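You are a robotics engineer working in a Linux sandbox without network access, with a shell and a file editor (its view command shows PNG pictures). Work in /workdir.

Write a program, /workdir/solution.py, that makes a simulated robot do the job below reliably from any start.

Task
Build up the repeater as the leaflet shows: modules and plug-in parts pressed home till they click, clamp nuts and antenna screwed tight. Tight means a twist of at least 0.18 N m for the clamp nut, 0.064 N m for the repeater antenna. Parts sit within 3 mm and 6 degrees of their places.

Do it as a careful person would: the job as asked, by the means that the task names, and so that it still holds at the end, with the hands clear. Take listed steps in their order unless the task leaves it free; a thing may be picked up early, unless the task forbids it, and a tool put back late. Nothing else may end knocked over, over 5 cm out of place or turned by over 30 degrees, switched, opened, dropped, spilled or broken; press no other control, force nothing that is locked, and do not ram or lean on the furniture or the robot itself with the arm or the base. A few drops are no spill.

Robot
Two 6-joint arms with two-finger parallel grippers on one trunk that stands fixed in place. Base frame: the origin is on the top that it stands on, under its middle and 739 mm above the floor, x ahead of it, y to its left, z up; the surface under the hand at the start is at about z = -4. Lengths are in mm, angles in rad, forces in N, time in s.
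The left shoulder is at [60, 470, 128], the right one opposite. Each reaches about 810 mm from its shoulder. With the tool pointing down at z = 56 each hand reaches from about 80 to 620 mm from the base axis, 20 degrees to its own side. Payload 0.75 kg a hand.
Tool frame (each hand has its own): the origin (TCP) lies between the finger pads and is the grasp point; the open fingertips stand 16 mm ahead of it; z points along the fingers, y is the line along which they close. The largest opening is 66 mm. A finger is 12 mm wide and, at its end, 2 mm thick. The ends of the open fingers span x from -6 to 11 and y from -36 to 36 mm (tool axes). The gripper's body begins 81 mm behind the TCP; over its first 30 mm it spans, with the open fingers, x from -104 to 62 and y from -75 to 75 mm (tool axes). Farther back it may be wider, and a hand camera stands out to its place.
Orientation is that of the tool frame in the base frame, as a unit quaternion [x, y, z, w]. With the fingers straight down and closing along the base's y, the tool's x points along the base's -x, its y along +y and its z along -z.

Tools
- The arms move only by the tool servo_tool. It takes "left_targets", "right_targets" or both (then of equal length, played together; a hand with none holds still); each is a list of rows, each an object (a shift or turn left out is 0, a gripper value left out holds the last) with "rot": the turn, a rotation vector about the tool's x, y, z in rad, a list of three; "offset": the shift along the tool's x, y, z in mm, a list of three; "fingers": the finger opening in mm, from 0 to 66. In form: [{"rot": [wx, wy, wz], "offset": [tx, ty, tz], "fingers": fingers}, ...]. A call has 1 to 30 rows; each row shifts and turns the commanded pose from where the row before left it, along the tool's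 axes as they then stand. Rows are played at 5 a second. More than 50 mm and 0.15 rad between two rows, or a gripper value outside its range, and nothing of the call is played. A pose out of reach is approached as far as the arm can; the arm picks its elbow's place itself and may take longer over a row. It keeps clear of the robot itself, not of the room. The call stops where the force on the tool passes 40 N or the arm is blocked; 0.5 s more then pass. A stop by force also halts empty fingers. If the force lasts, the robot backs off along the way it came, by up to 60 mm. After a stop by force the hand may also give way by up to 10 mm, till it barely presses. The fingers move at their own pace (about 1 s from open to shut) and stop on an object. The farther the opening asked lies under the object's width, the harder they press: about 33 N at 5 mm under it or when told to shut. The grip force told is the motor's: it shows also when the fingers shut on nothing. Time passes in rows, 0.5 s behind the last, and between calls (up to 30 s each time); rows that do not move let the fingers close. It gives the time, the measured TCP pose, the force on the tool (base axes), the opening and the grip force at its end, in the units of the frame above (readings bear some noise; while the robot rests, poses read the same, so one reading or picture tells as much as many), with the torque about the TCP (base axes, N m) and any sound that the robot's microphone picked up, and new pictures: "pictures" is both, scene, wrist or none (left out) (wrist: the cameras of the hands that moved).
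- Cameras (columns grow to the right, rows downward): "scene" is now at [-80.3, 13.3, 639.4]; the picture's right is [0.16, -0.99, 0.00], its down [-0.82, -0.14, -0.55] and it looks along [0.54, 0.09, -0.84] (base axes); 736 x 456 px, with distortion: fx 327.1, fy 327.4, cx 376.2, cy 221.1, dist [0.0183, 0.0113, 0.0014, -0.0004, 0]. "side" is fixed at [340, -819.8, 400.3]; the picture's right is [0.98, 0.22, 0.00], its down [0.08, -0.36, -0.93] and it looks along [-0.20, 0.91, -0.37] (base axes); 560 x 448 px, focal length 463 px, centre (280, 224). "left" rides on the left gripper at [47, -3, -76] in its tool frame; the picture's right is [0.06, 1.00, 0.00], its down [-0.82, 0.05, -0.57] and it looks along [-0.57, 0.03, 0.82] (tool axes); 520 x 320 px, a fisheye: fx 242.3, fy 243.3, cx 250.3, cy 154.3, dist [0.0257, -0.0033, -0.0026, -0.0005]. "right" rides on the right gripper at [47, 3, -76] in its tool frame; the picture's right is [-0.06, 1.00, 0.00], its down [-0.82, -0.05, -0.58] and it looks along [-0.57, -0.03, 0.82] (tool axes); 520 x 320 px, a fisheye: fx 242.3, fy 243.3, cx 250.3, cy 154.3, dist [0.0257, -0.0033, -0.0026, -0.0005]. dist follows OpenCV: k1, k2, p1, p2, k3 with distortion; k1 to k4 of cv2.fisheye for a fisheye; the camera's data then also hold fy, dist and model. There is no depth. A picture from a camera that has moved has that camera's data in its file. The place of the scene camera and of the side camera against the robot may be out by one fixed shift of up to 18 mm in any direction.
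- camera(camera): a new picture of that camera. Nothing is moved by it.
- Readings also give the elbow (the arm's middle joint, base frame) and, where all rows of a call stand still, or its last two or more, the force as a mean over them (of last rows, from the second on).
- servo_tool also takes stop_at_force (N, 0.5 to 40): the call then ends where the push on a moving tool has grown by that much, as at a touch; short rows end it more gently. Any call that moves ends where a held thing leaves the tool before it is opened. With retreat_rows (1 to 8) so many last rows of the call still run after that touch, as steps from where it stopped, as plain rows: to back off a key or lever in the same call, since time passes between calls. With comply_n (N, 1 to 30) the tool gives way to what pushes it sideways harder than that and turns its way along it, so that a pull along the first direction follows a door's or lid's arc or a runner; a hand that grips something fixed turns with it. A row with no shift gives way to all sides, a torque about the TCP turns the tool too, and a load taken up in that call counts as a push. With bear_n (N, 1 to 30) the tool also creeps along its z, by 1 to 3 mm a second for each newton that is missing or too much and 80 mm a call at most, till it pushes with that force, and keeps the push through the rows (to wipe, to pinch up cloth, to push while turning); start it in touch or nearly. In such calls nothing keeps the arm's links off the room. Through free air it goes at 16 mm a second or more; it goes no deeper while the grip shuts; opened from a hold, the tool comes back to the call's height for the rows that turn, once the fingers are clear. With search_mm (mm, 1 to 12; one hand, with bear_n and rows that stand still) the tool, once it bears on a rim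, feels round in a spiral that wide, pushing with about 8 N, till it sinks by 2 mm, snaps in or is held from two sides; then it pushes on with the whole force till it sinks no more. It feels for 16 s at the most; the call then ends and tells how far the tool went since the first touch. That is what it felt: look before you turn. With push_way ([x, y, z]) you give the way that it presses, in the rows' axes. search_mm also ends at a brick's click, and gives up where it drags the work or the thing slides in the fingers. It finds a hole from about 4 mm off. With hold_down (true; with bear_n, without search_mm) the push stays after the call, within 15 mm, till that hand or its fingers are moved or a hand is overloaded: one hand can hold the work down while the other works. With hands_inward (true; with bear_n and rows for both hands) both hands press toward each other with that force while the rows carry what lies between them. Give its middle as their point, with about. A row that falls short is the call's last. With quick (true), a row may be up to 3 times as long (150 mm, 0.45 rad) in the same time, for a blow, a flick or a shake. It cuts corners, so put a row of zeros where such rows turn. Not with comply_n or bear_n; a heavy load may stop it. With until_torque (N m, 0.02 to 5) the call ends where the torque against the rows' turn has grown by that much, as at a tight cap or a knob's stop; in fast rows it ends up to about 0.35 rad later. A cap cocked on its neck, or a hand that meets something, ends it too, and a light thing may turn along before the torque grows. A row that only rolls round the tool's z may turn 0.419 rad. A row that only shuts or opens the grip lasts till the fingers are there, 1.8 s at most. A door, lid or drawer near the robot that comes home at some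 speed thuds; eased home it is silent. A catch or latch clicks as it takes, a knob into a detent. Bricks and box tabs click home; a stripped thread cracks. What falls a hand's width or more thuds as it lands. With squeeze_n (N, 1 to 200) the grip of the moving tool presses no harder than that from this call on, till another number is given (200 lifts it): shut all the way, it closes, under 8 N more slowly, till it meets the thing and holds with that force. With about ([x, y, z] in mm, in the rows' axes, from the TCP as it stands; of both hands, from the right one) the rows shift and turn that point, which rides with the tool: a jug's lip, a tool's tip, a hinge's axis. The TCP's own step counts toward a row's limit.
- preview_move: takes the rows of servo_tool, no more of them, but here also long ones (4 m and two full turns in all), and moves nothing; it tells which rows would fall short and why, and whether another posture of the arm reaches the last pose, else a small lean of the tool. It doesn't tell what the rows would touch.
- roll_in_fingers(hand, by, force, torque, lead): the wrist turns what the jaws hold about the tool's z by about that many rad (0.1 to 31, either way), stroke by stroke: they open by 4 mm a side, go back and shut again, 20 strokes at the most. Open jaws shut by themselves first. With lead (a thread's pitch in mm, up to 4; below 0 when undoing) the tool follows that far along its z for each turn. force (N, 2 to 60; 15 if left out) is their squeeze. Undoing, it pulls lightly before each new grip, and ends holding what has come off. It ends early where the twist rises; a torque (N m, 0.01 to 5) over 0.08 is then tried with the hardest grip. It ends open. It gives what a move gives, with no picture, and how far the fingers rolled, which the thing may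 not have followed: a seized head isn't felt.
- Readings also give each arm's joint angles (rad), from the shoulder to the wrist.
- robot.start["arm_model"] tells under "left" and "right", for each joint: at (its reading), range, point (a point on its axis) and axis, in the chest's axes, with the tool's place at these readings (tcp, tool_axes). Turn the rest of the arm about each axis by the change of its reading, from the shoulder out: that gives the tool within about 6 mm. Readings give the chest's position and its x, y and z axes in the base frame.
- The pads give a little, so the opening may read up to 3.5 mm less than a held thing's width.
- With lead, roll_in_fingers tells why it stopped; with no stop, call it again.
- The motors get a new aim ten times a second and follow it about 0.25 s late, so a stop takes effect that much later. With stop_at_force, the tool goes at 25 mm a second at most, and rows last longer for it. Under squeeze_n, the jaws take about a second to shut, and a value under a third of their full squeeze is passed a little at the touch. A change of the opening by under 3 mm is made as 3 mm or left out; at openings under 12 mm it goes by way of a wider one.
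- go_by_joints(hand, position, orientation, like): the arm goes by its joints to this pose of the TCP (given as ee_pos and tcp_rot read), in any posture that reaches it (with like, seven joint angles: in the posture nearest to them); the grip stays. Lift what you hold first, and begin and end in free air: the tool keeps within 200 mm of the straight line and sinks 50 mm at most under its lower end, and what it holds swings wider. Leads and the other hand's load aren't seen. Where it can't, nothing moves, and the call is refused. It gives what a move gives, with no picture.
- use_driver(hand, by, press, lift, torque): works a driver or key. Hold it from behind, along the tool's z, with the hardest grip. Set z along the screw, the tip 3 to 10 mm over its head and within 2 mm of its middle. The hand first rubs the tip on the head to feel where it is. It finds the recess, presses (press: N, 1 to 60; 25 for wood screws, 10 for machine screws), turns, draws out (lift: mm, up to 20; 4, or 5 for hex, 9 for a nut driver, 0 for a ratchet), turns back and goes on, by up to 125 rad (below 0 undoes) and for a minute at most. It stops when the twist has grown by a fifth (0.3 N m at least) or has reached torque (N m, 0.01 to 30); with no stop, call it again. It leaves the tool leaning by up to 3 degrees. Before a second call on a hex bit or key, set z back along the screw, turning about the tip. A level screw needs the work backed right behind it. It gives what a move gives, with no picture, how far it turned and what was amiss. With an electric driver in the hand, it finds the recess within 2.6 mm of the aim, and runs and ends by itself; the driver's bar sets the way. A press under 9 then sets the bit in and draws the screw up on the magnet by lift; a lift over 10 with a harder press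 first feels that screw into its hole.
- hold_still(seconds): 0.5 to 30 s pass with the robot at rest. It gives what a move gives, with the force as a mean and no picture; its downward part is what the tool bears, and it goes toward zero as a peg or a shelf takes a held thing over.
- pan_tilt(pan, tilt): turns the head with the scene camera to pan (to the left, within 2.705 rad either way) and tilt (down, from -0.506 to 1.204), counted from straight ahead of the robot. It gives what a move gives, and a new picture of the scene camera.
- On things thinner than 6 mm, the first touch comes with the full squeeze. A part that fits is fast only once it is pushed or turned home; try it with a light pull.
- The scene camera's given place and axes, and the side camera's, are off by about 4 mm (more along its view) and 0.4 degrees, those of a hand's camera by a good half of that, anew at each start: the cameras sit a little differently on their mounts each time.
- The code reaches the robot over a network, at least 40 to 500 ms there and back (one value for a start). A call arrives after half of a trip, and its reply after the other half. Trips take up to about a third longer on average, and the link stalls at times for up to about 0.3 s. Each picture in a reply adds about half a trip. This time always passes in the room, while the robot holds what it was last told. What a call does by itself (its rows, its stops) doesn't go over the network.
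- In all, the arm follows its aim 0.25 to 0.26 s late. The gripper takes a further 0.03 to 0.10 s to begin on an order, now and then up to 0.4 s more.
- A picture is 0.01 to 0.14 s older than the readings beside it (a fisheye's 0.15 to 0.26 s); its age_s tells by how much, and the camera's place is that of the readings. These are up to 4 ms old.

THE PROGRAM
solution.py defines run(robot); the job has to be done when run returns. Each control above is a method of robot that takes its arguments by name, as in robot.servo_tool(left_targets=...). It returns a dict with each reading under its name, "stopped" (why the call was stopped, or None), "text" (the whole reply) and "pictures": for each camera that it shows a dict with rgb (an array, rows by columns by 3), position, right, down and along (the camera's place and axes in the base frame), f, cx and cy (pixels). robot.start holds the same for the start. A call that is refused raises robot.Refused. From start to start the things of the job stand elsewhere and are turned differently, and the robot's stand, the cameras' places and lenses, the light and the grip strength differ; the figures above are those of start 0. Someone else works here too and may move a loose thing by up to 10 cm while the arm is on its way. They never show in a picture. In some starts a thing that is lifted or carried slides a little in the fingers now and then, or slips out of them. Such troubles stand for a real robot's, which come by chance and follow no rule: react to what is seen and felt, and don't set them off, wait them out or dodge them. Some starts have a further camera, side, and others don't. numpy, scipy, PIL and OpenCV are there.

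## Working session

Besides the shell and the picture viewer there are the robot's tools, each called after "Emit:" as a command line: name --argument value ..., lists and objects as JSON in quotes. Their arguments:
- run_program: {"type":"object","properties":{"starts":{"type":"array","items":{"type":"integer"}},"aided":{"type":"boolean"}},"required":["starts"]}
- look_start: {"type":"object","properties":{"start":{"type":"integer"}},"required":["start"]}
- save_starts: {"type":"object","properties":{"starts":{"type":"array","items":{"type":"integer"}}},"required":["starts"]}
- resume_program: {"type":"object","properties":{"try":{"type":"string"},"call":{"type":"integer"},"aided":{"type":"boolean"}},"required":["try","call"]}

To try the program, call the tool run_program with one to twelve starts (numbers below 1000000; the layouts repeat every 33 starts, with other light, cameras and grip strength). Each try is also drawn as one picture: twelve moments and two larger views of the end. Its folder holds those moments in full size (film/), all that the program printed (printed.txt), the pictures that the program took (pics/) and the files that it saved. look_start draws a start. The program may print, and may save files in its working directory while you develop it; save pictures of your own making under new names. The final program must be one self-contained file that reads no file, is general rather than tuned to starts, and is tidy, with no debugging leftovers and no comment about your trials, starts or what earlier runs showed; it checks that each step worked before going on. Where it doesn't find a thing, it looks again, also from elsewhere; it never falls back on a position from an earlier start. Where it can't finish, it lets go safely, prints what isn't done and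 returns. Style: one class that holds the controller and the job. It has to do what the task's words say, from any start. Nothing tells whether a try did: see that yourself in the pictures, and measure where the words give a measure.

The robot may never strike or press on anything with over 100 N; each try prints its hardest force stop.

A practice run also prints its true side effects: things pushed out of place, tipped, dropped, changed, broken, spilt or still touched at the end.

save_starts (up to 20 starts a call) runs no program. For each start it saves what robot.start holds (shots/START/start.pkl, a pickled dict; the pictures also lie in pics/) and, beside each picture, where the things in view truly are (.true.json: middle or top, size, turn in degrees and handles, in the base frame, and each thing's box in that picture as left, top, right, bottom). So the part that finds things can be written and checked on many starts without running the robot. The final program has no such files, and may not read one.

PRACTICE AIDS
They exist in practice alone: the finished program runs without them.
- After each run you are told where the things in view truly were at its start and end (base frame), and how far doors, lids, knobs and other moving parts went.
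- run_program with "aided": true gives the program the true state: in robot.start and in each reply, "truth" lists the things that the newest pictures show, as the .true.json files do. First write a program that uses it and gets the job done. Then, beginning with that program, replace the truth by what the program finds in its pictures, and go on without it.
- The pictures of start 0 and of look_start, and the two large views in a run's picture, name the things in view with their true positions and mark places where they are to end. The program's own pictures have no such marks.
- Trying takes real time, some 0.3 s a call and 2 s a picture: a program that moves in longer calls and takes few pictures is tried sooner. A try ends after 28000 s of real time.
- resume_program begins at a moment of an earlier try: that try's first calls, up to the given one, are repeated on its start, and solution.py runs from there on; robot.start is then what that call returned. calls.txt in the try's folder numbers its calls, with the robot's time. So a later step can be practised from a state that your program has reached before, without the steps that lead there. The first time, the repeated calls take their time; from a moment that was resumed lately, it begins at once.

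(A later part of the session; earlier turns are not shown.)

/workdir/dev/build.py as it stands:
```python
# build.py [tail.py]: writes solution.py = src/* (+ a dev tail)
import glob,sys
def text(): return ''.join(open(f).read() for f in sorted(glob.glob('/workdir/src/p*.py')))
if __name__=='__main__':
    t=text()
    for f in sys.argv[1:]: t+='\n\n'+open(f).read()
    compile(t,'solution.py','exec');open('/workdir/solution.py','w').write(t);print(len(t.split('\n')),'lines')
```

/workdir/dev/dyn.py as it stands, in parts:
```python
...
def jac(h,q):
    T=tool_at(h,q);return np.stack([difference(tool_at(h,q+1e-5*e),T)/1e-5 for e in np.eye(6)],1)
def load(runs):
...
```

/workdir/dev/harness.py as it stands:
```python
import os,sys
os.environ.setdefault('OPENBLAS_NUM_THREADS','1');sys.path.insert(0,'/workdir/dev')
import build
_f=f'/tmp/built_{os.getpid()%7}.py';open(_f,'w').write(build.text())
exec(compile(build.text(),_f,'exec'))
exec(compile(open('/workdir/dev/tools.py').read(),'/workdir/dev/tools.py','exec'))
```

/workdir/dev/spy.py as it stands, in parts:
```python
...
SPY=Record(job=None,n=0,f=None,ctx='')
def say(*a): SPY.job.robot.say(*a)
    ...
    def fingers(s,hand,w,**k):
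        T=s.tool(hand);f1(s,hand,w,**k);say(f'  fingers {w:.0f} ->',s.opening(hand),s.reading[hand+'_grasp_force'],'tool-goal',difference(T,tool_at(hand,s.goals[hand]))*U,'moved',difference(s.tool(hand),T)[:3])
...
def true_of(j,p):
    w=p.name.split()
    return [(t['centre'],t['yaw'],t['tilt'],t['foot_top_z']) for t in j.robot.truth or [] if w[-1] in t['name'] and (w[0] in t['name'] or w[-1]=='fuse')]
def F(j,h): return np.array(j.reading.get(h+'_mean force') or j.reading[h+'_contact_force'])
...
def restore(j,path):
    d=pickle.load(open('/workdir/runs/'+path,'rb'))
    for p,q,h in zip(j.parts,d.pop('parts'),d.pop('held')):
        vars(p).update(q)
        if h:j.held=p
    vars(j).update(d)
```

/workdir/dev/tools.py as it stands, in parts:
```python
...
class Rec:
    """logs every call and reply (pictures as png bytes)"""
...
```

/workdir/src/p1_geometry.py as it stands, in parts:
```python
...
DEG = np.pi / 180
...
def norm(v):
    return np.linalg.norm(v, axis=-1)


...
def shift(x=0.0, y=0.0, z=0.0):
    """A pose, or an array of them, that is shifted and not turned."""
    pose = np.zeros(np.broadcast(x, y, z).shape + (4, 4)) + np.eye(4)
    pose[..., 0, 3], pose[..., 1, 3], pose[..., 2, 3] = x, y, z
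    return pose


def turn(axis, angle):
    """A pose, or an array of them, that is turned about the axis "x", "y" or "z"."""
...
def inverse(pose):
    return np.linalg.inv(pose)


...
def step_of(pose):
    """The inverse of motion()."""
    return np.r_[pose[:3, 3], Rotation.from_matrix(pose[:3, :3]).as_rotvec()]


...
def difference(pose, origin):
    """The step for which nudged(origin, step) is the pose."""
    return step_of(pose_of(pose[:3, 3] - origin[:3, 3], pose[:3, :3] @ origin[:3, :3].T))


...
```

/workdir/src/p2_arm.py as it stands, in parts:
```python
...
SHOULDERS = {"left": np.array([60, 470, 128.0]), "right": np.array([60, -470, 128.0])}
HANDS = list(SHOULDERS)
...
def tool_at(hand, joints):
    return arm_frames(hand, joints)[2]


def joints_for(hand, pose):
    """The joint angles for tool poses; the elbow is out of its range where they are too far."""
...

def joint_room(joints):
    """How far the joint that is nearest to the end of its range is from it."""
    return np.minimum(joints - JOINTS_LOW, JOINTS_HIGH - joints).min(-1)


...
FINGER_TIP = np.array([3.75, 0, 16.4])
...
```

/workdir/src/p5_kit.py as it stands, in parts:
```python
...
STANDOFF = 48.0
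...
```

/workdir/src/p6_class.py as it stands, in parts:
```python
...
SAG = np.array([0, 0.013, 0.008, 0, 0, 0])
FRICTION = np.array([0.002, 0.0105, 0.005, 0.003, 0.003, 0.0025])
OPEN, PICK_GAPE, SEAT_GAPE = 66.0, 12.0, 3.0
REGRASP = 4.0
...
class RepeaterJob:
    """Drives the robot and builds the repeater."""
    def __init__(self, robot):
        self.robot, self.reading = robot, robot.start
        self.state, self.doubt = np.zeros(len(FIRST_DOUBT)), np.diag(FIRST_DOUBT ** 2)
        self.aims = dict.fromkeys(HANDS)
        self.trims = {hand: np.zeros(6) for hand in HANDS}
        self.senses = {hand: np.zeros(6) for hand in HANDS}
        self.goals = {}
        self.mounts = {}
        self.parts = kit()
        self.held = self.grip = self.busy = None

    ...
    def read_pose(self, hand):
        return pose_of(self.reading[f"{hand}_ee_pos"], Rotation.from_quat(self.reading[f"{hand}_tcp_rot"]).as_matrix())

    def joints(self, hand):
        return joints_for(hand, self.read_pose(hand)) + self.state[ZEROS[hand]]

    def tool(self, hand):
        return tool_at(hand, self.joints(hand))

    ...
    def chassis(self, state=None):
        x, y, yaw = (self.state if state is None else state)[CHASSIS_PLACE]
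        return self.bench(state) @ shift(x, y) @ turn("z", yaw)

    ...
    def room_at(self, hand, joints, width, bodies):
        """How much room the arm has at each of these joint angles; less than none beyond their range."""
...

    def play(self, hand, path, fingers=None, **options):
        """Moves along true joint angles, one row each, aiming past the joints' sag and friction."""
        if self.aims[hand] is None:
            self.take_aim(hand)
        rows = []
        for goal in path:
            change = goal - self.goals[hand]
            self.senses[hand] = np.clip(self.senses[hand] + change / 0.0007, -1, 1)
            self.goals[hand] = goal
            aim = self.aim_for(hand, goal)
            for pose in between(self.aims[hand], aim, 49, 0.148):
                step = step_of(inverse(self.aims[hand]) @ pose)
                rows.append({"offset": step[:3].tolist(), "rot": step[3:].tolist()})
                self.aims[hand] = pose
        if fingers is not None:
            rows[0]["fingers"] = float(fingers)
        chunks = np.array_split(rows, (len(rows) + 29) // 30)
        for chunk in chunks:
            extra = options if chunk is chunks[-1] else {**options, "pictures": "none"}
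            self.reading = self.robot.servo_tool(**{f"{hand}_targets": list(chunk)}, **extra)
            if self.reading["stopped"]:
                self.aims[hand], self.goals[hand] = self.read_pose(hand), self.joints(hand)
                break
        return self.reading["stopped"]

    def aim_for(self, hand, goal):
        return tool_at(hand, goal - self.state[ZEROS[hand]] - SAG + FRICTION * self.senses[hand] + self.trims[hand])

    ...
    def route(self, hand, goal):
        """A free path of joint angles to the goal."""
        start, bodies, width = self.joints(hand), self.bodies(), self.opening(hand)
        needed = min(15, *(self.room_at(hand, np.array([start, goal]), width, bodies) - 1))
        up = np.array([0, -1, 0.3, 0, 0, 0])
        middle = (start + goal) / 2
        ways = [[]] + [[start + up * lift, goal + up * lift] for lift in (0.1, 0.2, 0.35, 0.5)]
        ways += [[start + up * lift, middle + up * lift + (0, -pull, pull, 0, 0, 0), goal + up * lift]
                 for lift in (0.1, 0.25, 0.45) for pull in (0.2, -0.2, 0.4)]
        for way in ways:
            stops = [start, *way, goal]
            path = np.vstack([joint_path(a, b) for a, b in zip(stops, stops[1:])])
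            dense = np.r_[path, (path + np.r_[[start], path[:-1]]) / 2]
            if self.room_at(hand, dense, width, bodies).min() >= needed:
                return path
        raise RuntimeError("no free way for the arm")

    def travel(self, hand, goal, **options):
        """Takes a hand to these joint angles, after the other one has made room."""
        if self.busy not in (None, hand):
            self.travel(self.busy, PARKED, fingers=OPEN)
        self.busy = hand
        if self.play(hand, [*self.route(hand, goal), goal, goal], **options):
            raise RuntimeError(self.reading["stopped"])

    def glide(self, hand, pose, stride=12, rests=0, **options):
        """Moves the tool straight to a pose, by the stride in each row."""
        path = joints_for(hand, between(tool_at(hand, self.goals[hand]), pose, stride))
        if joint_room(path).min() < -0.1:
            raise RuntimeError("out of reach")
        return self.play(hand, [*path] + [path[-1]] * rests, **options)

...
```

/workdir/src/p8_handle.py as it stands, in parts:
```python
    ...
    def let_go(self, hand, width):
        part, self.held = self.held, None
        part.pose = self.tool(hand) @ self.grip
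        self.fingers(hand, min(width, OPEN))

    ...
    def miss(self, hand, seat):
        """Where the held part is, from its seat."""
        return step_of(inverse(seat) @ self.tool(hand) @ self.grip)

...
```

Emit:
resume_program --try "008_start9" --call 124 --aided true

```text
start 9: the program crashed; ended at 525 s after 147 calls; force stops 1, the hardest at 40 N; side effects: rep transmitter is still touched; picture: runs/009_start9/film.png
truly, at the start (base frame, mm): clamp bar middle [239.0, 106.0, 10.0], turned -94.0 degrees; power module middle [251.0, 333.0, 9.0], turned 61.0 degrees; receiver module middle [437.0, 247.0, 23.0], turned -98.0 degrees; control module middle [272.0, 496.0, 9.0], turned 28.0 degrees; transmitter module middle [474.0, 384.0, 9.0], turned 51.0 degrees; orange link plug middle [109.0, -328.0, -1.0], turned 127.0 degrees; white link plug middle [126.0, -117.0, -1.0], turned -65.0 degrees; black link plug middle [202.0, -104.0, -1.0], turned 68.0 degrees; purple channel crystal middle [213.0, -285.0, -2.0], turned 68.0 degrees; teal channel crystal middle [255.0, -409.0, -2.0], turned -47.0 degrees; pink channel crystal middle [539.0, -450.0, -2.0], turned -39.0 degrees; brown channel crystal middle [657.0, -238.0, -2.0], turned 51.0 degrees; blade fuse middle [573.0, -390.0, -3.0], turned -155.0 degrees; blade fuse middle [44.0, -97.0, -3.0], turned 174.0 degrees; plan key middle [281.0, -346.0, 24.0], turned -93.0 degrees; squelch knob middle [213.0, -236.0, 2.0], turned 55.0 degrees
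truly, at the end (base frame, mm): clamp bar middle [239.0, 106.0, 10.0], turned -94.0 degrees; power module middle [377.0, 109.0, 41.0], turned -94.0 degrees; receiver module middle [374.0, 57.0, 44.0], turned -94.0 degrees; control module middle [272.0, 496.0, 9.0], turned 28.0 degrees; transmitter module middle [359.0, -28.0, 90.0], turned -93.0 degrees; orange link plug middle [109.0, -328.0, -1.0], turned 127.0 degrees; white link plug middle [126.0, -117.0, -1.0], turned -65.0 degrees; black link plug middle [202.0, -104.0, -1.0], turned 68.0 degrees; purple channel crystal middle [213.0, -285.0, -2.0], turned 68.0 degrees; teal channel crystal middle [255.0, -409.0, -2.0], turned -47.0 degrees; pink channel crystal middle [539.0, -450.0, -2.0], turned -39.0 degrees; brown channel crystal middle [657.0, -238.0, -2.0], turned 51.0 degrees; blade fuse middle [573.0, -390.0, -3.0], turned -155.0 degrees; blade fuse middle [44.0, -97.0, -3.0], turned 174.0 degrees; plan key middle [281.0, -346.0, 24.0], turned -93.0 degrees; squelch knob middle [213.0, -236.0, 2.0], turned 55.0 degrees
Traceback (most recent call last):
  File "solution.py", line 1317, in run
    s=j.glide(h,shift(z=z)@T,2,2);say('press',z,step_of(inverse(T)@j.tool(h))*U,F(j,h))
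  File "solution.py", line 927, in glide
    raise RuntimeError("out of reach")
RuntimeError: out of reach
```

```bash
cd /workdir && d=$(ls -dt runs/* | head -1); echo $d; sed 's/  */ /g' $d/dbg.txt | cut -c1-260
```

```text
runs/009_start9
#13 345 zero1 0.9s mean [0. 0.03 0. 0. 0. 0. ] sd [0. 0.04 0. 0. 0. 0. ] 
 [[0. 0. 0. 0. 0. 0. 0. 0. 0. 0. 0. 0. ]
 [0.1 0.1 0.1 0. 0. 0. 0. 0. 0. 0. 0. 0. ]
 [0. 0. 0. 0. 0. 0. 0. 0. 0. 0. 0. 0. ]]
#25 365 zero5 1.7s mean [0. 0. 0.12 0. 0. 0. ] sd [0. 0. 0.04 0. 0. 0. ] 
 [[0. 0. 0. 0. 0. 0. 0. 0. 0. 0. 0. 0. ]
 [0. 0. 0. 0. 0. 0. 0. 0. 0. 0. 0. 0. ]
 [0.1 0.1 0.1 0.1 0.1 0.1 0.1 0.1 0.1 0.2 0.2 0.2]]
#37 376 tiny 0.9s mean [0. 0. 0.21 0. 0. 0. ] sd [0. 0. 0.03 0. 0. 0. ] 
 [[0. 0. 0. 0. 0. 0. 0. 0. 0. 0. 0. 0. ]
 [0. 0. 0. 0. 0. 0. 0. 0. 0. 0. 0. 0. ]
 [0.2 0.2 0.2 0.2 0.2 0.2 0.2 0.2 0.2 0.2 0.2 0.3]]
#49 388 small 1.1s mean [ 0.17 0.31 0.88 -0.16 -0. -0.06] sd [0.08 0.16 0.4 0.52 0. 0.19] 
 [[0. 0. 0.2 0.2 0.2 0.2 0.2 0.2 0.2 0.2 0.2 0.3]
 [0. 0. 0.4 0.4 0.4 0.4 0.4 0.4 0.4 0.4 0.4 0.1]
 [0.3 0.3 0.8 0.9 0.9 0.9 0.9 0.9 0.9 0.9 0.9 2. ]]
#61 401 one 1.1s mean [0.2 0.2 2.04 0. 0. 0. ] sd [0. 0. 0.05 0. 0. 0. ] 
 [[0.2 0.2 0.2 0.2 0.2 0.2 0.2 0.2 0.2 0.2 0.2 0.2]
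 [0.2 0.2 0.2 0.2 0.2 0.2 0.2 0.2 0.2 0.2 0.2 0.2]
 [2. 2. 2. 2. 2. 2. 2. 2.1 2.1 2.1 2.1 2.1]]
#73 414 five 1.1s mean [-1.37 -0.29 5.79 -3.64 -1.95 -3.06] sd [0.05 0.18 0.31 1.17 0.03 1.13] 
 [[-1.3 -1.3 -1.3 -1.3 -1.4 -1.4 -1.4 -1.4 -1.4 -1.4 -1.4 -1.4]
 [ 0. 0. 0. -0.2 -0.5 -0.4 -0.4 -0.4 -0.4 -0.4 -0.4 -0.4]
 [ 5.2 5.3 5.3 5.7 6. 6. 6. 6. 6. 6. 6. 6. ]]
#85 434 fiverest 1.7s mean [-1.31 -0.55 6.72 -5.54 -2.33 -2.31] sd [0.1 0.12 0.54 1.37 0.34 0.85] 
 [[-1.4 -1.4 -1.4 -1.4 -1.4 -1.4 -1.2 -1.2 -1.3 -1.2 -1.2 -1.2]
 [-0.4 -0.5 -0.4 -0.5 -0.5 -0.8 -0.7 -0.7 -0.6 -0.5 -0.5 -0.5]
 [ 6. 6.1 6.2 6.3 6.3 6.3 7. 7.1 7.1 7.4 7.4 7.4]]
#97 469 fiveslow 2.9s mean [-1.43 -0.58 7.69 -6.64 -2.59 -1.28] sd [0.3 0.38 0.25 0.69 0.03 1.19] 
 [[-1.2 -1.2 -1.2 -1.2 -1.3 -1.4 -1.3 -1.3 -1.3 -2. -2. -1.8]
 [-0.2 -0.2 -0.2 -0.2 -0.3 -0.4 -0.8 -0.5 -0.8 -1.2 -1.2 -1. ]
 [ 7.4 7.4 7.4 7.4 7.5 7.7 7.7 8. 8.1 7.9 7.9 7.9]]
#103 474 gbj 0.9s mean [-1.7 -1. 7.9 -7.55 -2.62 -2.68] sd [0. 0. 0. 0. 0. 0.] 
 [[-1.7 -1.7 -1.7 -1.7 -1.7 -1.7]
 [-1. -1. -1. -1. -1. -1. ]
 [ 7.9 7.9 7.9 7.9 7.9 7.9]]
#119 489 gbj10 1.9s mean [ -2.14 -2.49 10.55 -15.16 0.4 -3.69] sd [0.12 0.12 0.43 0.97 0.82 0.47] 
 [[-1.9 -2.3 -2. -2.2 -2.2 -2.2 -2.2 -2.1]
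 [-2.5 -2.5 -2.7 -2.4 -2.4 -2.6 -2.3 -2.5]
 [10.9 10.3 11.1 10.5 10.7 11. 9.8 10.1]]
#131 500 gbjy 0.9s mean [ -1.87 -0.56 9.03 -13.05 -0.28 -3.16] sd [0.87 1.46 3.97 6.74 2.9 1.29] 
 [[-2.1 -2.7 -3.2 -2.6 -2.5 -2.5 -2.2 -1.5 -1.2 -0.7 -0.6 -0.6]
 [-2.4 -0.9 0.5 0.8 1.4 1.4 0.9 -0.3 -1.3 -2.2 -2.3 -2.3]
 [ 9.7 6.2 5.2 4.5 5.1 5.1 6.7 9.4 11.9 14.7 14.9 14.9]]
#138 508 z 26 [ 0.73 0.09 25.77 0.08 -0.12 0.03] [-2. 3. 0.8]
#139 509 z 24 [ 1.39 0.49 25.58 0.21 -0.32 -0.03] [-0.5 -1.2 1.5]
#140 511 z 20 [ 1.2 0.4 21.11 0.11 -0.19 -0.08] [-0.6 2.6 1.3]
#141 512 z 15 [ 0.48 0.29 19.03 0.31 0.09 -0.09] [-3.3 6.6 3.1]
#142 514 z 10 [ 0.73 0.33 17.65 0.57 0.22 -0.39] [-4.6 6.2 6.4]
#143 516 z 6 [ 0.72 0.26 12.47 0.56 0.48 -0.4 ] [-3.9 4.5 7.8]
#144 517 z 4 [ 0.68 0.43 12.38 0.71 0.49 -0.39] [-4.9 3.9 8.8]
#145 518 fingers 40 -> 39.8 0.0 tool-goal [-0.31 -1.07 8.29 0.45 -0.74 -0.39] moved [ 1.05 -1.58 -3.54]
#146 520 servo_tool: stopped in row 7 (left hand): the force on the tool passed i | stops so far: 1, the hardest at 40 N / stopped in row 7 (left hand): the force on the tool passed its limit at 40 N (the readings are from after the stop); the commanded pose i
#147 525 servo_tool: None | stops so far: 1, the hardest at 40 N
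#147 525 transmitter module [([359.0, -28.0, 90.0], -93.0, 27, [35.0, 144.0])]
```

```bash
cd /workdir && cat > dev/x2.py <<'E'
def run(robot):
    robot=Rec(robot);j=SPY.job=RepeaterJob(robot);restore(j,'008_start9/snap/124.pkl');h='left';p=j.held;seat=j.chassis()@p.seat
    for z in (26,20,10,6):
        j.glide(h,shift(z=z)@seat@inverse(j.grip),1);say('z',z,j.miss(h,seat)*U,F(j,h))
    j.let_go(h,40);p.pose=seat;p.seated=True;j.glide(h,j.tool(h)@shift(z=-STANDOFF),8);j.fingers(h,0)
    for p in (j.parts[3],j.parts[0],j.parts[1]):
        seat=j.chassis()@p.seat;T=seat@shift(0,0,60)@turn('z',np.pi/2)@turn('y',np.pi)@shift(*-FINGER_TIP)
        j.travel(h,joints_for(h,shift(z=30)@T),pictures='wrist');say(p.name,true_of(j,p))
        for z in (10,4,0,-4,-8,-12,-16,-20):
            s=j.glide(h,shift(z=z)@T,2,2);say('press',z,step_of(inverse(T)@j.tool(h))*U,F(j,h))
            if s or 'click' in j.reading['text']:break
        j.glide(h,shift(z=30)@T,8,pictures='wrist');say(p.name,true_of(j,p))
    j.glide(h,shift(-60,0,60)@T,8);r=norm((j.tool(h)[:3,3]-SHOULDERS[h])[:2]);e=np.eye(6)[0]/r
    j.play(h,[j.goals[h]+5*e]);q0=j.joints(h)-j.goals[h]
    for step,n in ((2,1),(.5,4),(.2,10),(.1,10),(.04,25)):
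        X=[]
        for i in range(20):
            j.play(h,j.goals[h]+np.outer(np.arange(1,n+1)*step,e));X.append((j.joints(h)-j.goals[h]-q0)[0]*r)
        say(step,n,np.array(X).round(1))
E
python dev/build.py dev/spy.py dev/x2.py
```

```text
1302 lines
```

Emit:
resume_program --try "008_start9" --call 124 --aided true

```text
start 9: the program crashed; ended at 351 s after 8 calls; force stops 0; side effects: none; picture: runs/010_start9/film.png
truly, at the start (base frame, mm): clamp bar middle [239.0, 106.0, 10.0], turned -94.0 degrees; power module middle [251.0, 333.0, 9.0], turned 61.0 degrees; receiver module middle [437.0, 247.0, 23.0], turned -98.0 degrees; control module middle [272.0, 496.0, 9.0], turned 28.0 degrees; transmitter module middle [474.0, 384.0, 9.0], turned 51.0 degrees; orange link plug middle [109.0, -328.0, -1.0], turned 127.0 degrees; white link plug middle [126.0, -117.0, -1.0], turned -65.0 degrees; black link plug middle [202.0, -104.0, -1.0], turned 68.0 degrees; purple channel crystal middle [213.0, -285.0, -2.0], turned 68.0 degrees; teal channel crystal middle [255.0, -409.0, -2.0], turned -47.0 degrees; pink channel crystal middle [539.0, -450.0, -2.0], turned -39.0 degrees; brown channel crystal middle [657.0, -238.0, -2.0], turned 51.0 degrees; blade fuse middle [573.0, -390.0, -3.0], turned -155.0 degrees; blade fuse middle [44.0, -97.0, -3.0], turned 174.0 degrees; plan key middle [281.0, -346.0, 24.0], turned -93.0 degrees; squelch knob middle [213.0, -236.0, 2.0], turned 55.0 degrees
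truly, at the end (base frame, mm): clamp bar middle [239.0, 106.0, 10.0], turned -94.0 degrees; power module middle [378.0, 107.0, 41.0], turned -93.0 degrees; receiver module middle [377.0, 56.0, 44.0], turned -93.0 degrees; control module middle [272.0, 496.0, 9.0], turned 28.0 degrees; transmitter module middle [370.0, -48.0, 48.0], turned -93.0 degrees; orange link plug middle [109.0, -328.0, -1.0], turned 127.0 degrees; white link plug middle [126.0, -117.0, -1.0], turned -65.0 degrees; black link plug middle [202.0, -104.0, -1.0], turned 68.0 degrees; purple channel crystal middle [213.0, -285.0, -2.0], turned 68.0 degrees; teal channel crystal middle [255.0, -409.0, -2.0], turned -47.0 degrees; pink channel crystal middle [539.0, -450.0, -2.0], turned -39.0 degrees; brown channel crystal middle [657.0, -238.0, -2.0], turned 51.0 degrees; blade fuse middle [573.0, -390.0, -3.0], turned -155.0 degrees; blade fuse middle [44.0, -97.0, -3.0], turned 174.0 degrees; plan key middle [281.0, -346.0, 24.0], turned -93.0 degrees; squelch knob middle [213.0, -236.0, 2.0], turned 55.0 degrees
Traceback (most recent call last):
  File "solution.py", line 1292, in run
    s=j.glide(h,shift(z=z)@T,2,2);say('press',z,step_of(inverse(T)@j.tool(h))*U,F(j,h))
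  File "solution.py", line 927, in glide
    raise RuntimeError("out of reach")
RuntimeError: out of reach
```

```bash
cd /workdir && d=$(ls -dt runs/* | head -1); echo $d; sed 's/  */ /g' $d/dbg.txt | cut -c1-260
```

```text
runs/010_start9
#1 335 z 26 [ 1.15 0.87 28.56 0.34 -0.28 0.2 ] [ 1. -2.1 0.3]
#2 337 z 20 [ 1.12 0.35 24.69 0.46 -0.19 0.03] [0. 0.7 1.2]
#3 340 z 10 [ 0.58 0.13 16.86 0.38 -0.05 -0.35] [-1.8 -0.5 6.2]
#4 342 z 6 [ 0.71 0.08 14.28 0.39 -0.02 -0.44] [-3.1 2.1 4.9]
#5 343 fingers 40 -> 39.8 0.0 tool-goal [-0.33 -0.63 8.23 -0.04 -0.39 -0.44] moved [ 0.42 -1.53 -1.01]
#7 346 fingers 0 -> 0.0 20.8 tool-goal [ 1.05 -1.38 0.36 -0.15 -0.28 -0.02] moved [0.09 0.48 1.69]
#8 351 transmitter module [([370.0, -48.0, 48.0], -93.0, 0, [17.0, 78.0])]
```

```bash
cd /workdir && cat > dev/dyn3.py <<'E'
from dyn import *
for run,rng in (('008_start9',list(range(46,56))+list(range(74,83))),('008_start8',range(29,38))):
    for d in load([run]):
        if d['i'] in rng:
            J=jac(d['h'],d['q']);print(d['i'],((d['q']-d['a']-SAG)*1e3).round(),'F',(d['w'][:3]*1e3).round(),'M',d['w'][3:],'tau',d['tau'])
E
python dev/dyn3.py | sed 's/  */ /g'
```

```text
46 [ 3. 29. 1. -17. 4. 9.] F [ 1. -2. -9.] M [-0.27 0.16 -0.12] tau [-0.22 3.98 2.03 -0.85 -0.69 -0.1 ]
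47 [ 5. 29. -5. -16. 4. 7.] F [ 2. -7. -8.] M [0.24 0.02 0.22] tau [-1.13 3.59 0.53 -0.45 -1.03 -0. ]
48 [ 4. -5. -6. -11. 3. -3.] F [-0. -1. 1.] M [0.18 0.08 0.23] tau [-0.09 -0.39 -0.44 0. 0.1 -0.05]
49 [ 0. -22. -17. -15. 22. 23.] F [-9. 7. 17.] M [0.44 0.1 0.41] tau [-0.7 -7.06 -1.8 0.42 1.84 -0.01]
50 [ -1. -32. -19. -11. 30. 25.] F [-12. 11. 22.] M [0.5 0.06 0.38] tau [-0.67 -9.28 -1.94 0.6 2.58 0.07]
51 [ -1. -34. -19. -4. 32. 23.] F [-12. 11. 23.] M [0.66 0.01 0.49] tau [-0.46 -9.78 -2.27 0.78 2.82 0.11]
52 [ -1. -35. -22. -5. 34. 22.] F [-11. 12. 24.] M [0.67 0.04 0.49] tau [ -0.16 -10.11 -2.42 0.86 2.93 0.11]
53 [ 1. -37. -23. -0. 35. 24.] F [-10. 11. 25.] M [ 0.62 -0.02 0.45] tau [ -0.1 -10.57 -3.09 1.09 2.77 0.12]
54 [ 7. -16. -20. -6. 21. 17.] F [-2. 3. 12.] M [0.38 0.09 0.3 ] tau [ 0.35 -5.28 -2.29 0.7 1.18 0.04]
55 [ 14. 34. -6. 4. -10. -6.] F [ 12. -12. -15.] M [-0.1 -0.25 -0.06] tau [ 0.65 5.97 -0.56 0.25 -2.08 -0. ]
74 [-3. 29. 10. -5. 0. -1.] F [ 4. -6. -5.] M [ 0.03 0.07 -0.02] tau [-0.52 2.77 0.06 -0.24 -1.39 0.02]
75 [-4. 7. 2. -2. -2. 2.] F [ 6. -8. 1.] M [ 0.21 0.24 -0.02] tau [-0.27 -0.41 -2.18 -0.11 -1.64 0.03]
76 [-1. -8. 2. 2. -3. 3.] F [ 6. -8. 10.] M [ 0.28 0.31 -0.06] tau [-0.22 -5.43 -5.1 0.01 -1.63 0.08]
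77 [ -2. -15. -2. 1. 3. 6.] F [ 2. -4. 12.] M [ 0.36 0.25 -0.12] tau [-0.38 -6.01 -4.18 0.06 -0.48 0.14]
78 [ -2. -17. -2. -0. 3. 5.] F [ 0. -1. 10.] M [ 0.31 0.27 -0.07] tau [-0.17 -4.87 -2.81 0.03 0.17 0.09]
79 [ -3. -15. -9. 2. 11. 3.] F [-7. 8. 8.] M [ 0.23 0.22 -0.09] tau [-0.38 -3.5 0.38 -0.11 2.31 0.1 ]
80 [ -3. -18. -20. 3. 25. 2.] F [-2. 2. 17.] M [ 0.42 0.32 -0.08] tau [-0.34 -8.12 -3.85 0.05 0.95 0.1 ]
81 [ -3. -26. -21. 3. 27. 4.] F [-1. 1. 20.] M [ 0.45 0.41 -0.09] tau [ -0.06 -10.08 -5.1 0.14 0.83 0.12]
82 [ -3. 11. 12. 3. -13. 2.] F [ 2. -3. -5.] M [-0.06 0. -0.05] tau [-0.22 2.58 0.57 -0.12 -0.82 0.05]
29 [ 0. 22. 10. 4. -3. -4.] F [ 1. -0. -9.] M [-0.29 -0.2 0.01] tau [ 0.17 3.25 1.97 -0.01 -0.48 -0.02]
30 [ 1. -6. -2. -1. -0. -3.] F [ 0. -1. 1.] M [ 0.25 0.13 -0.01] tau [-0.12 -0.13 -0.21 0.03 0.13 0.02]
31 [ 2. -31. -10. -1. 19. 2.] F [-5. 5. 26.] M [ 0.61 0.41 -0.08] tau [-0.1 -9.29 -4.31 0.18 1.91 0.09]
32 [ 4. -39. -13. -2. 25. 7.] F [-8. 9. 28.] M [ 0.63 0.46 -0.03] tau [ 0.13 -9.9 -3.4 0.22 2.79 0.04]
33 [ 4. -42. -13. -0. 23. 5.] F [-8. 9. 29.] M [ 0.67 0.5 -0.02] tau [ 0.34 -10.07 -3.49 0.31 2.81 0.04]
34 [ 4. -47. -11. 1. 22. 4.] F [-9. 10. 30.] M [ 0.7 0.55 -0.03] tau [ 0.38 -10.38 -3.31 0.33 3.08 0.05]
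35 [ 6. -44. -13. 2. 22. 8.] F [-8. 10. 30.] M [ 0.66 0.47 -0.08] tau [ 0.4 -10.52 -3.52 0.41 2.88 0.1 ]
36 [ 6. -18. -4. 2. 7. 8.] F [-2. 3. 14.] M [ 0.45 0.44 -0.08] tau [ 0.29 -4.61 -1.84 0.23 1.23 0.09]
37 [ 2. 26. 20. -4. -10. -15.] F [ -1. 0. -16.] M [-0.23 -0.35 0.13] tau [ 0.09 5.73 4.04 -0.03 -0.16 -0.13]
```

```bash
cd /workdir && python - <<'E'
p='src/p2_arm.py';t=open(p).read()
t=t.replace('''def joint_room(joints):''','''def jacobian(hand, joints):
    """How the tool shifts and turns with each joint."""
    tools = tool_at(hand, joints + 1e-5 * np.eye(7, 6))
    return np.stack([difference(tool, tools[6]) / 1e-5 for tool in tools[:6]], 1)


def joint_room(joints):''')
open(p,'w').write(t)
p='src/p6_class.py';t=open(p).read()
t=t.replace('''    def play(self, hand, path, fingers=None, **options):
        """Moves along true joint angles, one row each, aiming past the joints' sag and friction."""''','''    def play(self, hand, path, fingers=None, push=0.0, **options):
        """Moves along true joint angles, one row each, and ends pushing down with about this force."""''')
t=t.replace('''        for goal in path:
            change = goal - self.goals[hand]
            self.senses[hand] = np.clip(self.senses[hand] + change / 0.0007, -1, 1)
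            self.goals[hand] = goal
            aim = self.aim_for(hand, goal)
''','''        strains = np.linspace(self.strains[hand], -push * jacobian(hand, path[-1])[2] / STIFFNESS, len(path) + 1)
        for goal, strain in zip(path, strains[1:]):
            change = goal + strain - self.goals[hand] - self.strains[hand]
            self.senses[hand] = np.clip(self.senses[hand] + change / 0.0007, -1, 1)
            self.goals[hand], self.strains[hand] = goal, strain
            aim = self.aim_for(hand, goal + strain)
''')
t=t.replace('''                self.aims[hand], self.goals[hand] = self.read_pose(hand), self.joints(hand)
''','''                self.aims[hand], self.goals[hand], self.strains[hand] = self.read_pose(hand), self.joints(hand), np.zeros(6)
''')
t=t.replace('''        self.goals = {}
''','''        self.strains = {hand: np.zeros(6) for hand in HANDS}
        self.goals = {}
''')
t=t.replace('OPEN, PICK_GAPE','STIFFNESS = np.array([100, 370, 250, 55, 100, 20]) * 1e3\nOPEN, PICK_GAPE',1)
t=t.replace('''        up = np.array([0, -1, 0.3, 0, 0, 0])
''','''        if joint_room(goal) < -0.1:
            raise RuntimeError("out of reach")
        up = np.array([0, -1, 0.3, 0, 0, 0])
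''')
open(p,'w').write(t)
E
cat >> src/p8_handle.py <<'E'

    def plan_press(self, part):
        """A hand and a tool pose that put the shut fingertips on the middle of the seated part's top."""
        yaw, lean = (a.ravel() * DEG for a in np.meshgrid(range(0, 360, 15), range(-36, 37, 6)))
        top = self.chassis() @ part.seat @ shift(z=min(part.top, 60))
        poses = top @ shift(z=4.85 * abs(np.sin(lean))) @ turn("z", yaw) @ turn("y", np.pi + lean) @ shift(*-FINGER_TIP)
        bodies = self.bodies(part) + [(part.model, shift(z=-3) @ self.chassis() @ part.seat)]
        costs = []
        for hand in HANDS:
            joints = joints_for(hand, np.array([poses, shift(z=30) @ poses]))
            slack, room = joint_room(joints).min(0), self.room_at(hand, joints[0], 0, bodies)
            cost = (3 * abs(lean) + 6 * np.maximum(0.3 - slack, 0) + np.maximum(2.5 - room, 0) + 0.6 * (hand != self.busy)
                    + 0.1 * abs(joints[0] - self.joints(hand)).sum(1))
            costs.append(np.where((slack > 0) & (room > 0), cost, np.inf))
        if not np.isfinite(np.min(costs)):
            raise RuntimeError("no hand can press it")
        side, best = np.unravel_index(np.argmin(costs), (len(HANDS), len(poses)))
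        return HANDS[side], poses[best]
E
python - <<'E'
p='/workdir/dev/x2.py';t=open(p).read()
a=t.index("        seat=j.chassis()@p.seat;T=");b=t.index("        j.glide(h,shift(z=30)@T,8")
t=t[:a]+'''        h,T=j.plan_press(p);j.travel(h,joints_for(h,shift(z=30)@T),fingers=0,pictures='wrist');say(p.name,h,T[:3,2],j.joints(h),true_of(j,p))
        j.glide(h,shift(z=6)@T,3)
        for f in (0,5,10,15,20,25,30,35):
            s=j.glide(h,shift(z=max(0,j.tool(h)[2,3]-T[2,3]-2))@T,2,3,push=f);say('press',f,difference(j.tool(h),T)*U,F(j,h),j.reading[h+'_wrist_torque'],(j.joints(h)-j.goals[h]-j.strains[h])*1e3)
            if s or 'click' in j.reading['text']:break
'''+t[b:]
open(p,'w').write(t)
E
python dev/build.py dev/spy.py dev/x2.py
```

```text
1331 lines
```

Emit:
resume_program --try "008_start9" --call 124 --aided true

```text
start 9: the program ran to its end; ended at 710 s after 148 calls; force stops 1, the hardest at 40 N; side effects: none; picture: runs/011_start9/film.png
truly, at the start (base frame, mm): clamp bar middle [239.0, 106.0, 10.0], turned -94.0 degrees; power module middle [251.0, 333.0, 9.0], turned 61.0 degrees; receiver module middle [437.0, 247.0, 23.0], turned -98.0 degrees; control module middle [272.0, 496.0, 9.0], turned 28.0 degrees; transmitter module middle [474.0, 384.0, 9.0], turned 51.0 degrees; orange link plug middle [109.0, -328.0, -1.0], turned 127.0 degrees; white link plug middle [126.0, -117.0, -1.0], turned -65.0 degrees; black link plug middle [202.0, -104.0, -1.0], turned 68.0 degrees; purple channel crystal middle [213.0, -285.0, -2.0], turned 68.0 degrees; teal channel crystal middle [255.0, -409.0, -2.0], turned -47.0 degrees; pink channel crystal middle [539.0, -450.0, -2.0], turned -39.0 degrees; brown channel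 crystal middle [657.0, -238.0, -2.0], turned 51.0 degrees; blade fuse middle [573.0, -390.0, -3.0], turned -155.0 degrees; blade fuse middle [44.0, -97.0, -3.0], turned 174.0 degrees; plan key middle [281.0, -346.0, 24.0], turned -93.0 degrees; squelch knob middle [213.0, -236.0, 2.0], turned 55.0 degrees
truly, at the end (base frame, mm): clamp bar middle [239.0, 106.0, 10.0], turned -94.0 degrees; power module middle [378.0, 108.0, 35.0], turned -93.0 degrees; receiver module middle [375.0, 56.0, 35.0], turned -93.0 degrees; control module middle [272.0, 496.0, 9.0], turned 28.0 degrees; transmitter module middle [370.0, -48.0, 35.0], turned -93.0 degrees; orange link plug middle [109.0, -328.0, -1.0], turned 127.0 degrees; white link plug middle [126.0, -117.0, -1.0], turned -65.0 degrees; black link plug middle [202.0, -104.0, -1.0], turned 68.0 degrees; purple channel crystal middle [213.0, -285.0, -2.0], turned 68.0 degrees; teal channel crystal middle [255.0, -409.0, -2.0], turned -47.0 degrees; pink channel crystal middle [539.0, -450.0, -2.0], turned -39.0 degrees; brown channel crystal middle [657.0, -238.0, -2.0], turned 51.0 degrees; blade fuse middle [573.0, -390.0, -3.0], turned -155.0 degrees; blade fuse middle [44.0, -97.0, -3.0], turned 174.0 degrees; plan key middle [281.0, -346.0, 24.0], turned -93.0 degrees; squelch knob middle [213.0, -236.0, 2.0], turned 55.0 degrees
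```

```bash
cd /workdir && d=$(ls -dt runs/* | head -1); echo $d; sed 's/  */ /g' $d/dbg.txt | cut -c1-260
```

```text
runs/011_start9
#1 335 z 26 [ 0.6 0.71 27.17 0.2 -0.22 -0.01] [ 1.3 -3. 0.1]
#2 337 z 20 [ 1.12 0.55 24.5 0.37 -0.31 -0.01] [ 0.5 -1. 1.5]
#3 340 z 10 [ 0.61 0.21 18.54 0.58 0.01 -0.1 ] [-2.9 2.1 6.7]
#4 342 z 6 [ 0.71 0.16 14.96 0.58 0.19 -0.26] [-3.2 2.1 5.2]
#5 343 fingers 40 -> 39.8 0.0 tool-goal [-0.44 -0.83 8.89 0.16 -0.59 -0.26] moved [ 0.29 -2.16 -1.41]
#7 346 fingers 0 -> 0.0 21.8 tool-goal [ 1.48 -1.39 0.4 -0.09 -0.17 0.11] moved [-0.54 -0.71 3.94]
#11 366 transmitter module right [ 0. 0. -1.] [ 0.94 0.62 1.06 -0. 1.47 -0.05] [([370.0, -48.0, 48.0], -93.0, 1, [17.0, 78.0])]
#13 370 press 0 [-0.71 0.96 11.15 -0.04 -0.28 0.08] [ 0. -0.67 -1.22] [0.0, 0.1, -0.02] [ 3.9 -2. -4.72 -4.52 4.42 3.25]
#14 372 press 5 [-1.09 1.35 10.85 -0.15 -0.34 0.13] [ 1.4 2. 12. ] [-0.01, -0.09, 0.01] [ 5.65 -7.42 -10.98 -6.41 4.06 4.37]
#15 373 press 10 [-1.6 1.26 9.77 -0.1 -0.19 0.13] [ 2.6 3.7 18. ] [-0.25, 0.28, -0.03] [ 5.3 -14.77 -13.7 -3.66 2.02 3.61]
#16 375 press 15 [-2.11 0.85 4.61 -0.3 -0.04 0.12] [ 2. 2.5 17.3] [-0.29, 0.14, -0.01] [ 5.63 -17.93 -12.66 -3.66 -4.32 4.18]
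#17 377 servo_tool: None | heard: snap
#17 377 press 20 [-1.61 0.23 1.3 -0.35 -0.19 0.21] [ 4.6 6.6 25.1] [-0.44, 0.24, 0.03] [ 5.2 -27.74 -19.85 -6.4 -1.08 2.75]
#18 378 press 25 [-1.61 0.23 1.15 -0.15 -0.34 0.2 ] [ 1.4 3.9 31.8] [-0.4, 0.38, -0.05] [ 5.22 -40.21 -24.51 -6.5 -1.32 2.91]
#19 380 press 30 [-1.62 0.23 1.15 -0.05 -0.29 0.2 ] [ 3.1 7. 34.9] [-0.49, 0.43, 0.0] [ 4.53 -47.98 -29.11 -4.65 -2.82 1.88]
#20 381 servo_tool: stopped in row 2 (right hand): the force on the tool passed | stops so far: 1, the hardest at 40 N / stopped in row 2 (right hand): the force on the tool passed its limit at 40 N (the readings are from after the stop); the commanded pose is
#20 381 press 35 [-1.31 0.02 1.64 -0.1 -0.45 0.2 ] [0.6 2.7 1. ] [-0.13, -0.01, -0.01] [0. 0. 0. 0. 0. 0.]
#21 382 servo_tool: None | stops so far: 1, the hardest at 40 N
#21 382 transmitter module [([370.0, -48.0, 35.0], -93.0, 0, [5.0, 65.0])]
#22 387 servo_tool: None | stops so far: 1, the hardest at 40 N
#23 392 servo_tool: None | stops so far: 1, the hardest at 40 N
#24 396 servo_tool: None | stops so far: 1, the hardest at 40 N
#25 400 servo_tool: None | stops so far: 1, the hardest at 40 N
#25 400 power module left [ 0. -0. -1.] [-0.86 0.48 1.26 0.01 1.39 -0.02] [([378.0, 107.0, 41.0], -93.0, 1, [10.0, 71.0])]
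#26 402 servo_tool: None | stops so far: 1, the hardest at 40 N
#27 404 servo_tool: None | stops so far: 1, the hardest at 40 N
#27 404 press 0 [ 4.9 -0.79 19.53 -0.16 -0.97 0.03] [-0.45 0.92 -4.98] [-0.22, -0.24, -0.02] [ 2.07 -0.91 -19.33 11.31 7.17 -0.96]
#28 406 servo_tool: None | stops so far: 1, the hardest at 40 N
#28 406 press 5 [ 3.37 -0.13 20.8 0. -0.53 0.15] [0.4 0.2 2. ] [0.12, -0.05, -0.02] [ 2.18 -5.27 -19.1 7.27 5.97 -2.1 ]
#29 408 servo_tool: None | stops so far: 1, the hardest at 40 N
#29 408 press 10 [ 2.75 0.46 18.03 0.53 -0.12 0.11] [-0.4 0.4 3.2] [-0.13, -0.13, 0.01] [ 1.77 -3.33 -25.35 7.81 9.5 -1.8 ]
#30 409 servo_tool: None | stops so far: 1, the hardest at 40 N
#30 409 press 15 [0.73 3.07 8.09 1.4 0.52 0.16] [-4.2 3.2 0.4] [-0.14, -0.12, 0.0] [ 1.55 -1.98 -19.62 9.24 8.95 -3.42]
#31 412 servo_tool: None | heard: snap / stops so far: 1, the hardest at 40 N
#31 412 press 20 [1.19 3.32 2.17 0.93 0.2 0.24] [ 2.2 -2.9 13.8] [0.3, 0.37, 0.06] [ 3.06 -18.47 -22.62 8.17 6.25 -3.17]
#32 414 servo_tool: None | stops so far: 1, the hardest at 40 N
#32 414 press 25 [0.48 3.16 1.24 1. 0.05 0.14] [-4.3 3.7 22.6] [0.06, 0.28, 0.05] [ 0.6 -31.44 -34.75 11.04 18.45 -4.79]
#33 415 servo_tool: None | stops so far: 1, the hardest at 40 N
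#33 415 press 30 [ 0.49 3.26 1.24 0.85 -0.02 0.15] [-0.4 2. 26.2] [0.08, 0.24, 0.05] [ 1.07 -40.31 -37.24 10.26 14.75 -4.28]
#34 416 servo_tool: None | stops so far: 1, the hardest at 40 N
#34 416 press 35 [ 0.49 3.26 1.14 0.85 -0.02 0.15] [ 0.9 -0.7 32.3] [0.14, 0.27, 0.06] [ 1.07 -46.77 -42.83 10.26 14.47 -4.3 ]
#35 418 servo_tool: None | stops so far: 1, the hardest at 40 N
#35 418 power module [([378.0, 108.0, 35.0], -93.0, 0, [5.0, 65.0])]
#36 420 servo_tool: None | stops so far: 1, the hardest at 40 N
#36 420 receiver module left [ 0. -0. -1.] [-0.93 0.63 1. 0.01 1.5 -0.09] [([377.0, 56.0, 44.0], -93.0, 2, [11.0, 76.0])]
#37 423 servo_tool: None | stops so far: 1, the hardest at 40 N
#38 425 servo_tool: None | stops so far: 1, the hardest at 40 N
#38 425 press 0 [ 4.8 -1.61 17.73 0.01 -0.85 0.07] [-0.65 0.53 -4.8 ] [-0.19, -0.25, 0.01] [ 0.97 7.45 -31.29 12.04 15.15 -1.67]
#39 427 servo_tool: None | stops so far: 1, the hardest at 40 N
#39 427 press 5 [ 2.87 0.36 16.61 0.61 -0.22 0.05] [-3.7 4.2 -0.5] [-0.17, -0.11, 0.03] [ 1.2 4.03 -28.48 9.52 17.72 -0.81]
#40 428 servo_tool: None | stops so far: 1, the hardest at 40 N
#40 428 press 10 [ 2.37 1.08 10.61 0.76 -0.16 -0. ] [ 3.1 -5.3 4. ] [0.25, 0.22, 0.02] [ 0.99 -1.81 -20.24 10.25 5.05 -0.32]
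#41 430 servo_tool: None | stops so far: 1, the hardest at 40 N
#41 430 press 15 [ 2.28 1.1 10.59 0.43 -0.4 0.02] [ 3.8 -5.2 16. ] [0.4, 0.33, 0.03] [ 0.9 -18.84 -28.68 10.18 10.35 -0.92]
#42 432 servo_tool: None | stops so far: 1, the hardest at 40 N
#42 432 press 20 [ 2.18 1.1 10.49 0.43 -0.4 0.03] [-0.1 0.2 16.6] [0.13, 0.27, 0.02] [ 0.75 -26.13 -33.99 10.18 9.95 -1.11]
#43 433 servo_tool: None | stops so far: 1, the hardest at 40 N
#43 433 press 25 [ 1.18 2.11 5.31 0.77 -0.16 0.06] [ 3.2 -4.5 17.5] [0.29, 0.19, 0.02] [ 0.26 -29.87 -28.71 10.45 2.65 -2.33]
#44 435 servo_tool: None | heard: snap / stops so far: 1, the hardest at 40 N
#44 435 press 30 [-0.02 1.54 1.03 0.82 -0.06 -0.02] [ 1.2 -4.7 23.8] [0.05, 0.31, 0.06] [ -1.84 -37.03 -37.45 9.46 7.39 -3.09]
#45 437 servo_tool: None | stops so far: 1, the hardest at 40 N
#45 437 press 35 [-0.11 1.55 1.01 0.64 -0.24 -0.04] [ 3.4 -6.9 33.7] [0.3, 0.32, 0.07] [ -2.19 -50.38 -43.34 10.06 9.25 -3.12]
#46 438 servo_tool: None | stops so far: 1, the hardest at 40 N
#46 438 receiver module [([375.0, 56.0, 35.0], -93.0, 0, [5.0, 65.0])]
#47 441 servo_tool: None | stops so far: 1, the hardest at 40 N
#48 442 servo_tool: None | stops so far: 1, the hardest at 40 N
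#49 442 servo_tool: None | stops so far: 1, the hardest at 40 N
#50 443 servo_tool: None | stops so far: 1, the hardest at 40 N
#51 444 servo_tool: None | stops so far: 1, the hardest at 40 N
#52 445 servo_tool: None | stops so far: 1, the hardest at 40 N
#53 446 servo_tool: None | stops so far: 1, the hardest at 40 N
#54 447 servo_tool: None | stops so far: 1, the hardest at 40 N
#55 448 servo_tool: None | stops so far: 1, the hardest at 40 N
#56 449 servo_tool: None | stops so far: 1, the hardest at 40 N
#57 450 servo_tool: None | stops so far: 1, the hardest at 40 N
#58 450 servo_tool: None | stops so far: 1, the hardest at 40 N
#59 451 servo_tool: None | stops so far: 1, the hardest at 40 N
#60 452 servo_tool: None | stops so far: 1, the hardest at 40 N
#61 453 servo_tool: None | stops so far: 1, the hardest at 40 N
#62 454 servo_tool: None | stops so far: 1, the hardest at 40 N
#63 455 servo_tool: None | stops so far: 1, the hardest at 40 N
#64 456 servo_tool: None | stops so far: 1, the hardest at 40 N
#65 457 servo_tool: None | stops so far: 1, the hardest at 40 N
#66 458 servo_tool: None | stops so far: 1, the hardest at 40 N
#67 458 servo_tool: None | stops so far: 1, the hardest at 40 N
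#68 459 servo_tool: None | stops so far: 1, the hardest at 40 N
#68 459 2 1 [-0.4 0.5 -0.4 0.6 -0.5 0.1 0.1 -0.6 -0.8 -0.3 -0.8 -0.2 -0.9 -0.7 -0.4 -1. -0.9 -0.4 0.3 -0.6]
#69 461 servo_tool: None | stops so far: 1, the hardest at 40 N
#70 462 servo_tool: None | stops so far: 1, the hardest at 40 N
#71 464 servo_tool: None | stops so far: 1, the hardest at 40 N
#72 465 servo_tool: None | stops so far: 1, the hardest at 40 N
#73 467 servo_tool: None | stops so far: 1, the hardest at 40 N
#74 468 servo_tool: None | stops so far: 1, the hardest at 40 N
#75 470 servo_tool: None | stops so far: 1, the hardest at 40 N
#76 471 servo_tool: None | stops so far: 1, the hardest at 40 N
#77 472 servo_tool: None | stops so far: 1, the hardest at 40 N
#78 474 servo_tool: None | stops so far: 1, the hardest at 40 N
#79 475 servo_tool: None | stops so far: 1, the hardest at 40 N
#80 477 servo_tool: None | stops so far: 1, the hardest at 40 N
#81 478 servo_tool: None | stops so far: 1, the hardest at 40 N
#82 480 servo_tool: None | stops so far: 1, the hardest at 40 N
#83 481 servo_tool: None | stops so far: 1, the hardest at 40 N
#84 483 servo_tool: None | stops so far: 1, the hardest at 40 N
#85 484 servo_tool: None | stops so far: 1, the hardest at 40 N
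#86 486 servo_tool: None | stops so far: 1, the hardest at 40 N
#87 487 servo_tool: None | stops so far: 1, the hardest at 40 N
#88 489 servo_tool: None | stops so far: 1, the hardest at 40 N
#88 489 0.5 4 [-0.9 -0.5 -0.7 0.5 -0.3 -0.6 -1. -0.4 -0.3 -0.3 0.5 0.7 0.6 0.7 0.1 -0.5 -0.7 0.3 1.3 1.5]
#89 491 servo_tool: None | stops so far: 1, the hardest at 40 N
#90 494 servo_tool: None | stops so far: 1, the hardest at 40 N
#91 497 servo_tool: None | stops so far: 1, the hardest at 40 N
#92 499 servo_tool: None | stops so far: 1, the hardest at 40 N
#93 502 servo_tool: None | stops so far: 1, the hardest at 40 N
#94 505 servo_tool: None | stops so far: 1, the hardest at 40 N
#95 507 servo_tool: None | stops so far: 1, the hardest at 40 N
#96 510 servo_tool: None | stops so far: 1, the hardest at 40 N
#97 513 servo_tool: None | stops so far: 1, the hardest at 40 N
#98 516 servo_tool: None | stops so far: 1, the hardest at 40 N
#99 518 servo_tool: None | stops so far: 1, the hardest at 40 N
#100 521 servo_tool: None | stops so far: 1, the hardest at 40 N
#101 524 servo_tool: None | stops so far: 1, the hardest at 40 N
#102 526 servo_tool: None | stops so far: 1, the hardest at 40 N
#103 529 servo_tool: None | stops so far: 1, the hardest at 40 N
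#104 532 servo_tool: None | stops so far: 1, the hardest at 40 N
#105 534 servo_tool: None | stops so far: 1, the hardest at 40 N
#106 537 servo_tool: None | stops so far: 1, the hardest at 40 N
#107 540 servo_tool: None | stops so far: 1, the hardest at 40 N
#108 542 servo_tool: None | stops so far: 1, the hardest at 40 N
#108 542 0.2 10 [0.2 1. 0.7 0.5 2.1 2. 3.4 2.9 3.1 2.6 3.1 3.5 3.1 2.7 4.5 4.5 3.9 4.9 4.8 5.7]
#109 545 servo_tool: None | stops so far: 1, the hardest at 40 N
#110 548 servo_tool: None | stops so far: 1, the hardest at 40 N
#111 550 servo_tool: None | stops so far: 1, the hardest at 40 N
#112 553 servo_tool: None | stops so far: 1, the hardest at 40 N
#113 556 servo_tool: None | stops so far: 1, the hardest at 40 N
#114 558 servo_tool: None | stops so far: 1, the hardest at 40 N
#115 561 servo_tool: None | stops so far: 1, the hardest at 40 N
#116 564 servo_tool: None | stops so far: 1, the hardest at 40 N
#117 566 servo_tool: None | stops so far: 1, the hardest at 40 N
#118 569 servo_tool: None | stops so far: 1, the hardest at 40 N
#119 572 servo_tool: None | stops so far: 1, the hardest at 40 N
#120 575 servo_tool: None | stops so far: 1, the hardest at 40 N
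#121 577 servo_tool: None | stops so far: 1, the hardest at 40 N
#122 580 servo_tool: None | stops so far: 1, the hardest at 40 N
#123 583 servo_tool: None | stops so far: 1, the hardest at 40 N
#124 585 servo_tool: None | stops so far: 1, the hardest at 40 N
#125 588 servo_tool: None | stops so far: 1, the hardest at 40 N
#126 591 servo_tool: None | stops so far: 1, the hardest at 40 N
#127 593 servo_tool: None | stops so far: 1, the hardest at 40 N
#128 596 servo_tool: None | stops so far: 1, the hardest at 40 N
#128 596 0.1 10 [5.5 6.3 6.1 6. 5.7 5.4 5.5 5.9 5.3 4.9 4.4 5.1 4.9 4.9 4.6 4.8 4.1 4.2 5.4 5. ]
#129 602 servo_tool: None | stops so far: 1, the hardest at 40 N
#130 608 servo_tool: None | stops so far: 1, the hardest at 40 N
#131 613 servo_tool: None | stops so far: 1, the hardest at 40 N
#132 619 servo_tool: None | stops so far: 1, the hardest at 40 N
#133 624 servo_tool: None | stops so far: 1, the hardest at 40 N
#134 630 servo_tool: None | stops so far: 1, the hardest at 40 N
#135 636 servo_tool: None | stops so far: 1, the hardest at 40 N
#136 642 servo_tool: None | stops so far: 1, the hardest at 40 N
#137 647 servo_tool: None | stops so far: 1, the hardest at 40 N
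#138 653 servo_tool: None | stops so far: 1, the hardest at 40 N
#139 659 servo_tool: None | stops so far: 1, the hardest at 40 N
#140 664 servo_tool: None | stops so far: 1, the hardest at 40 N
#141 670 servo_tool: None | stops so far: 1, the hardest at 40 N
#142 676 servo_tool: None | stops so far: 1, the hardest at 40 N
#143 681 servo_tool: None | stops so far: 1, the hardest at 40 N
#144 687 servo_tool: None | stops so far: 1, the hardest at 40 N
#145 693 servo_tool: None | stops so far: 1, the hardest at 40 N
#146 698 servo_tool: None | stops so far: 1, the hardest at 40 N
#147 704 servo_tool: None | stops so far: 1, the hardest at 40 N
#148 710 servo_tool: None | stops so far: 1, the hardest at 40 N
#148 710 0.04 25 [ 4. 3. 2. 1. -0. -1. -2. -3. -4. -4.8 -5.8 -6.8 -7.8 -8.8 -9.8 -10.8 -11.8 -12.8 -13.8 -14.9]
```

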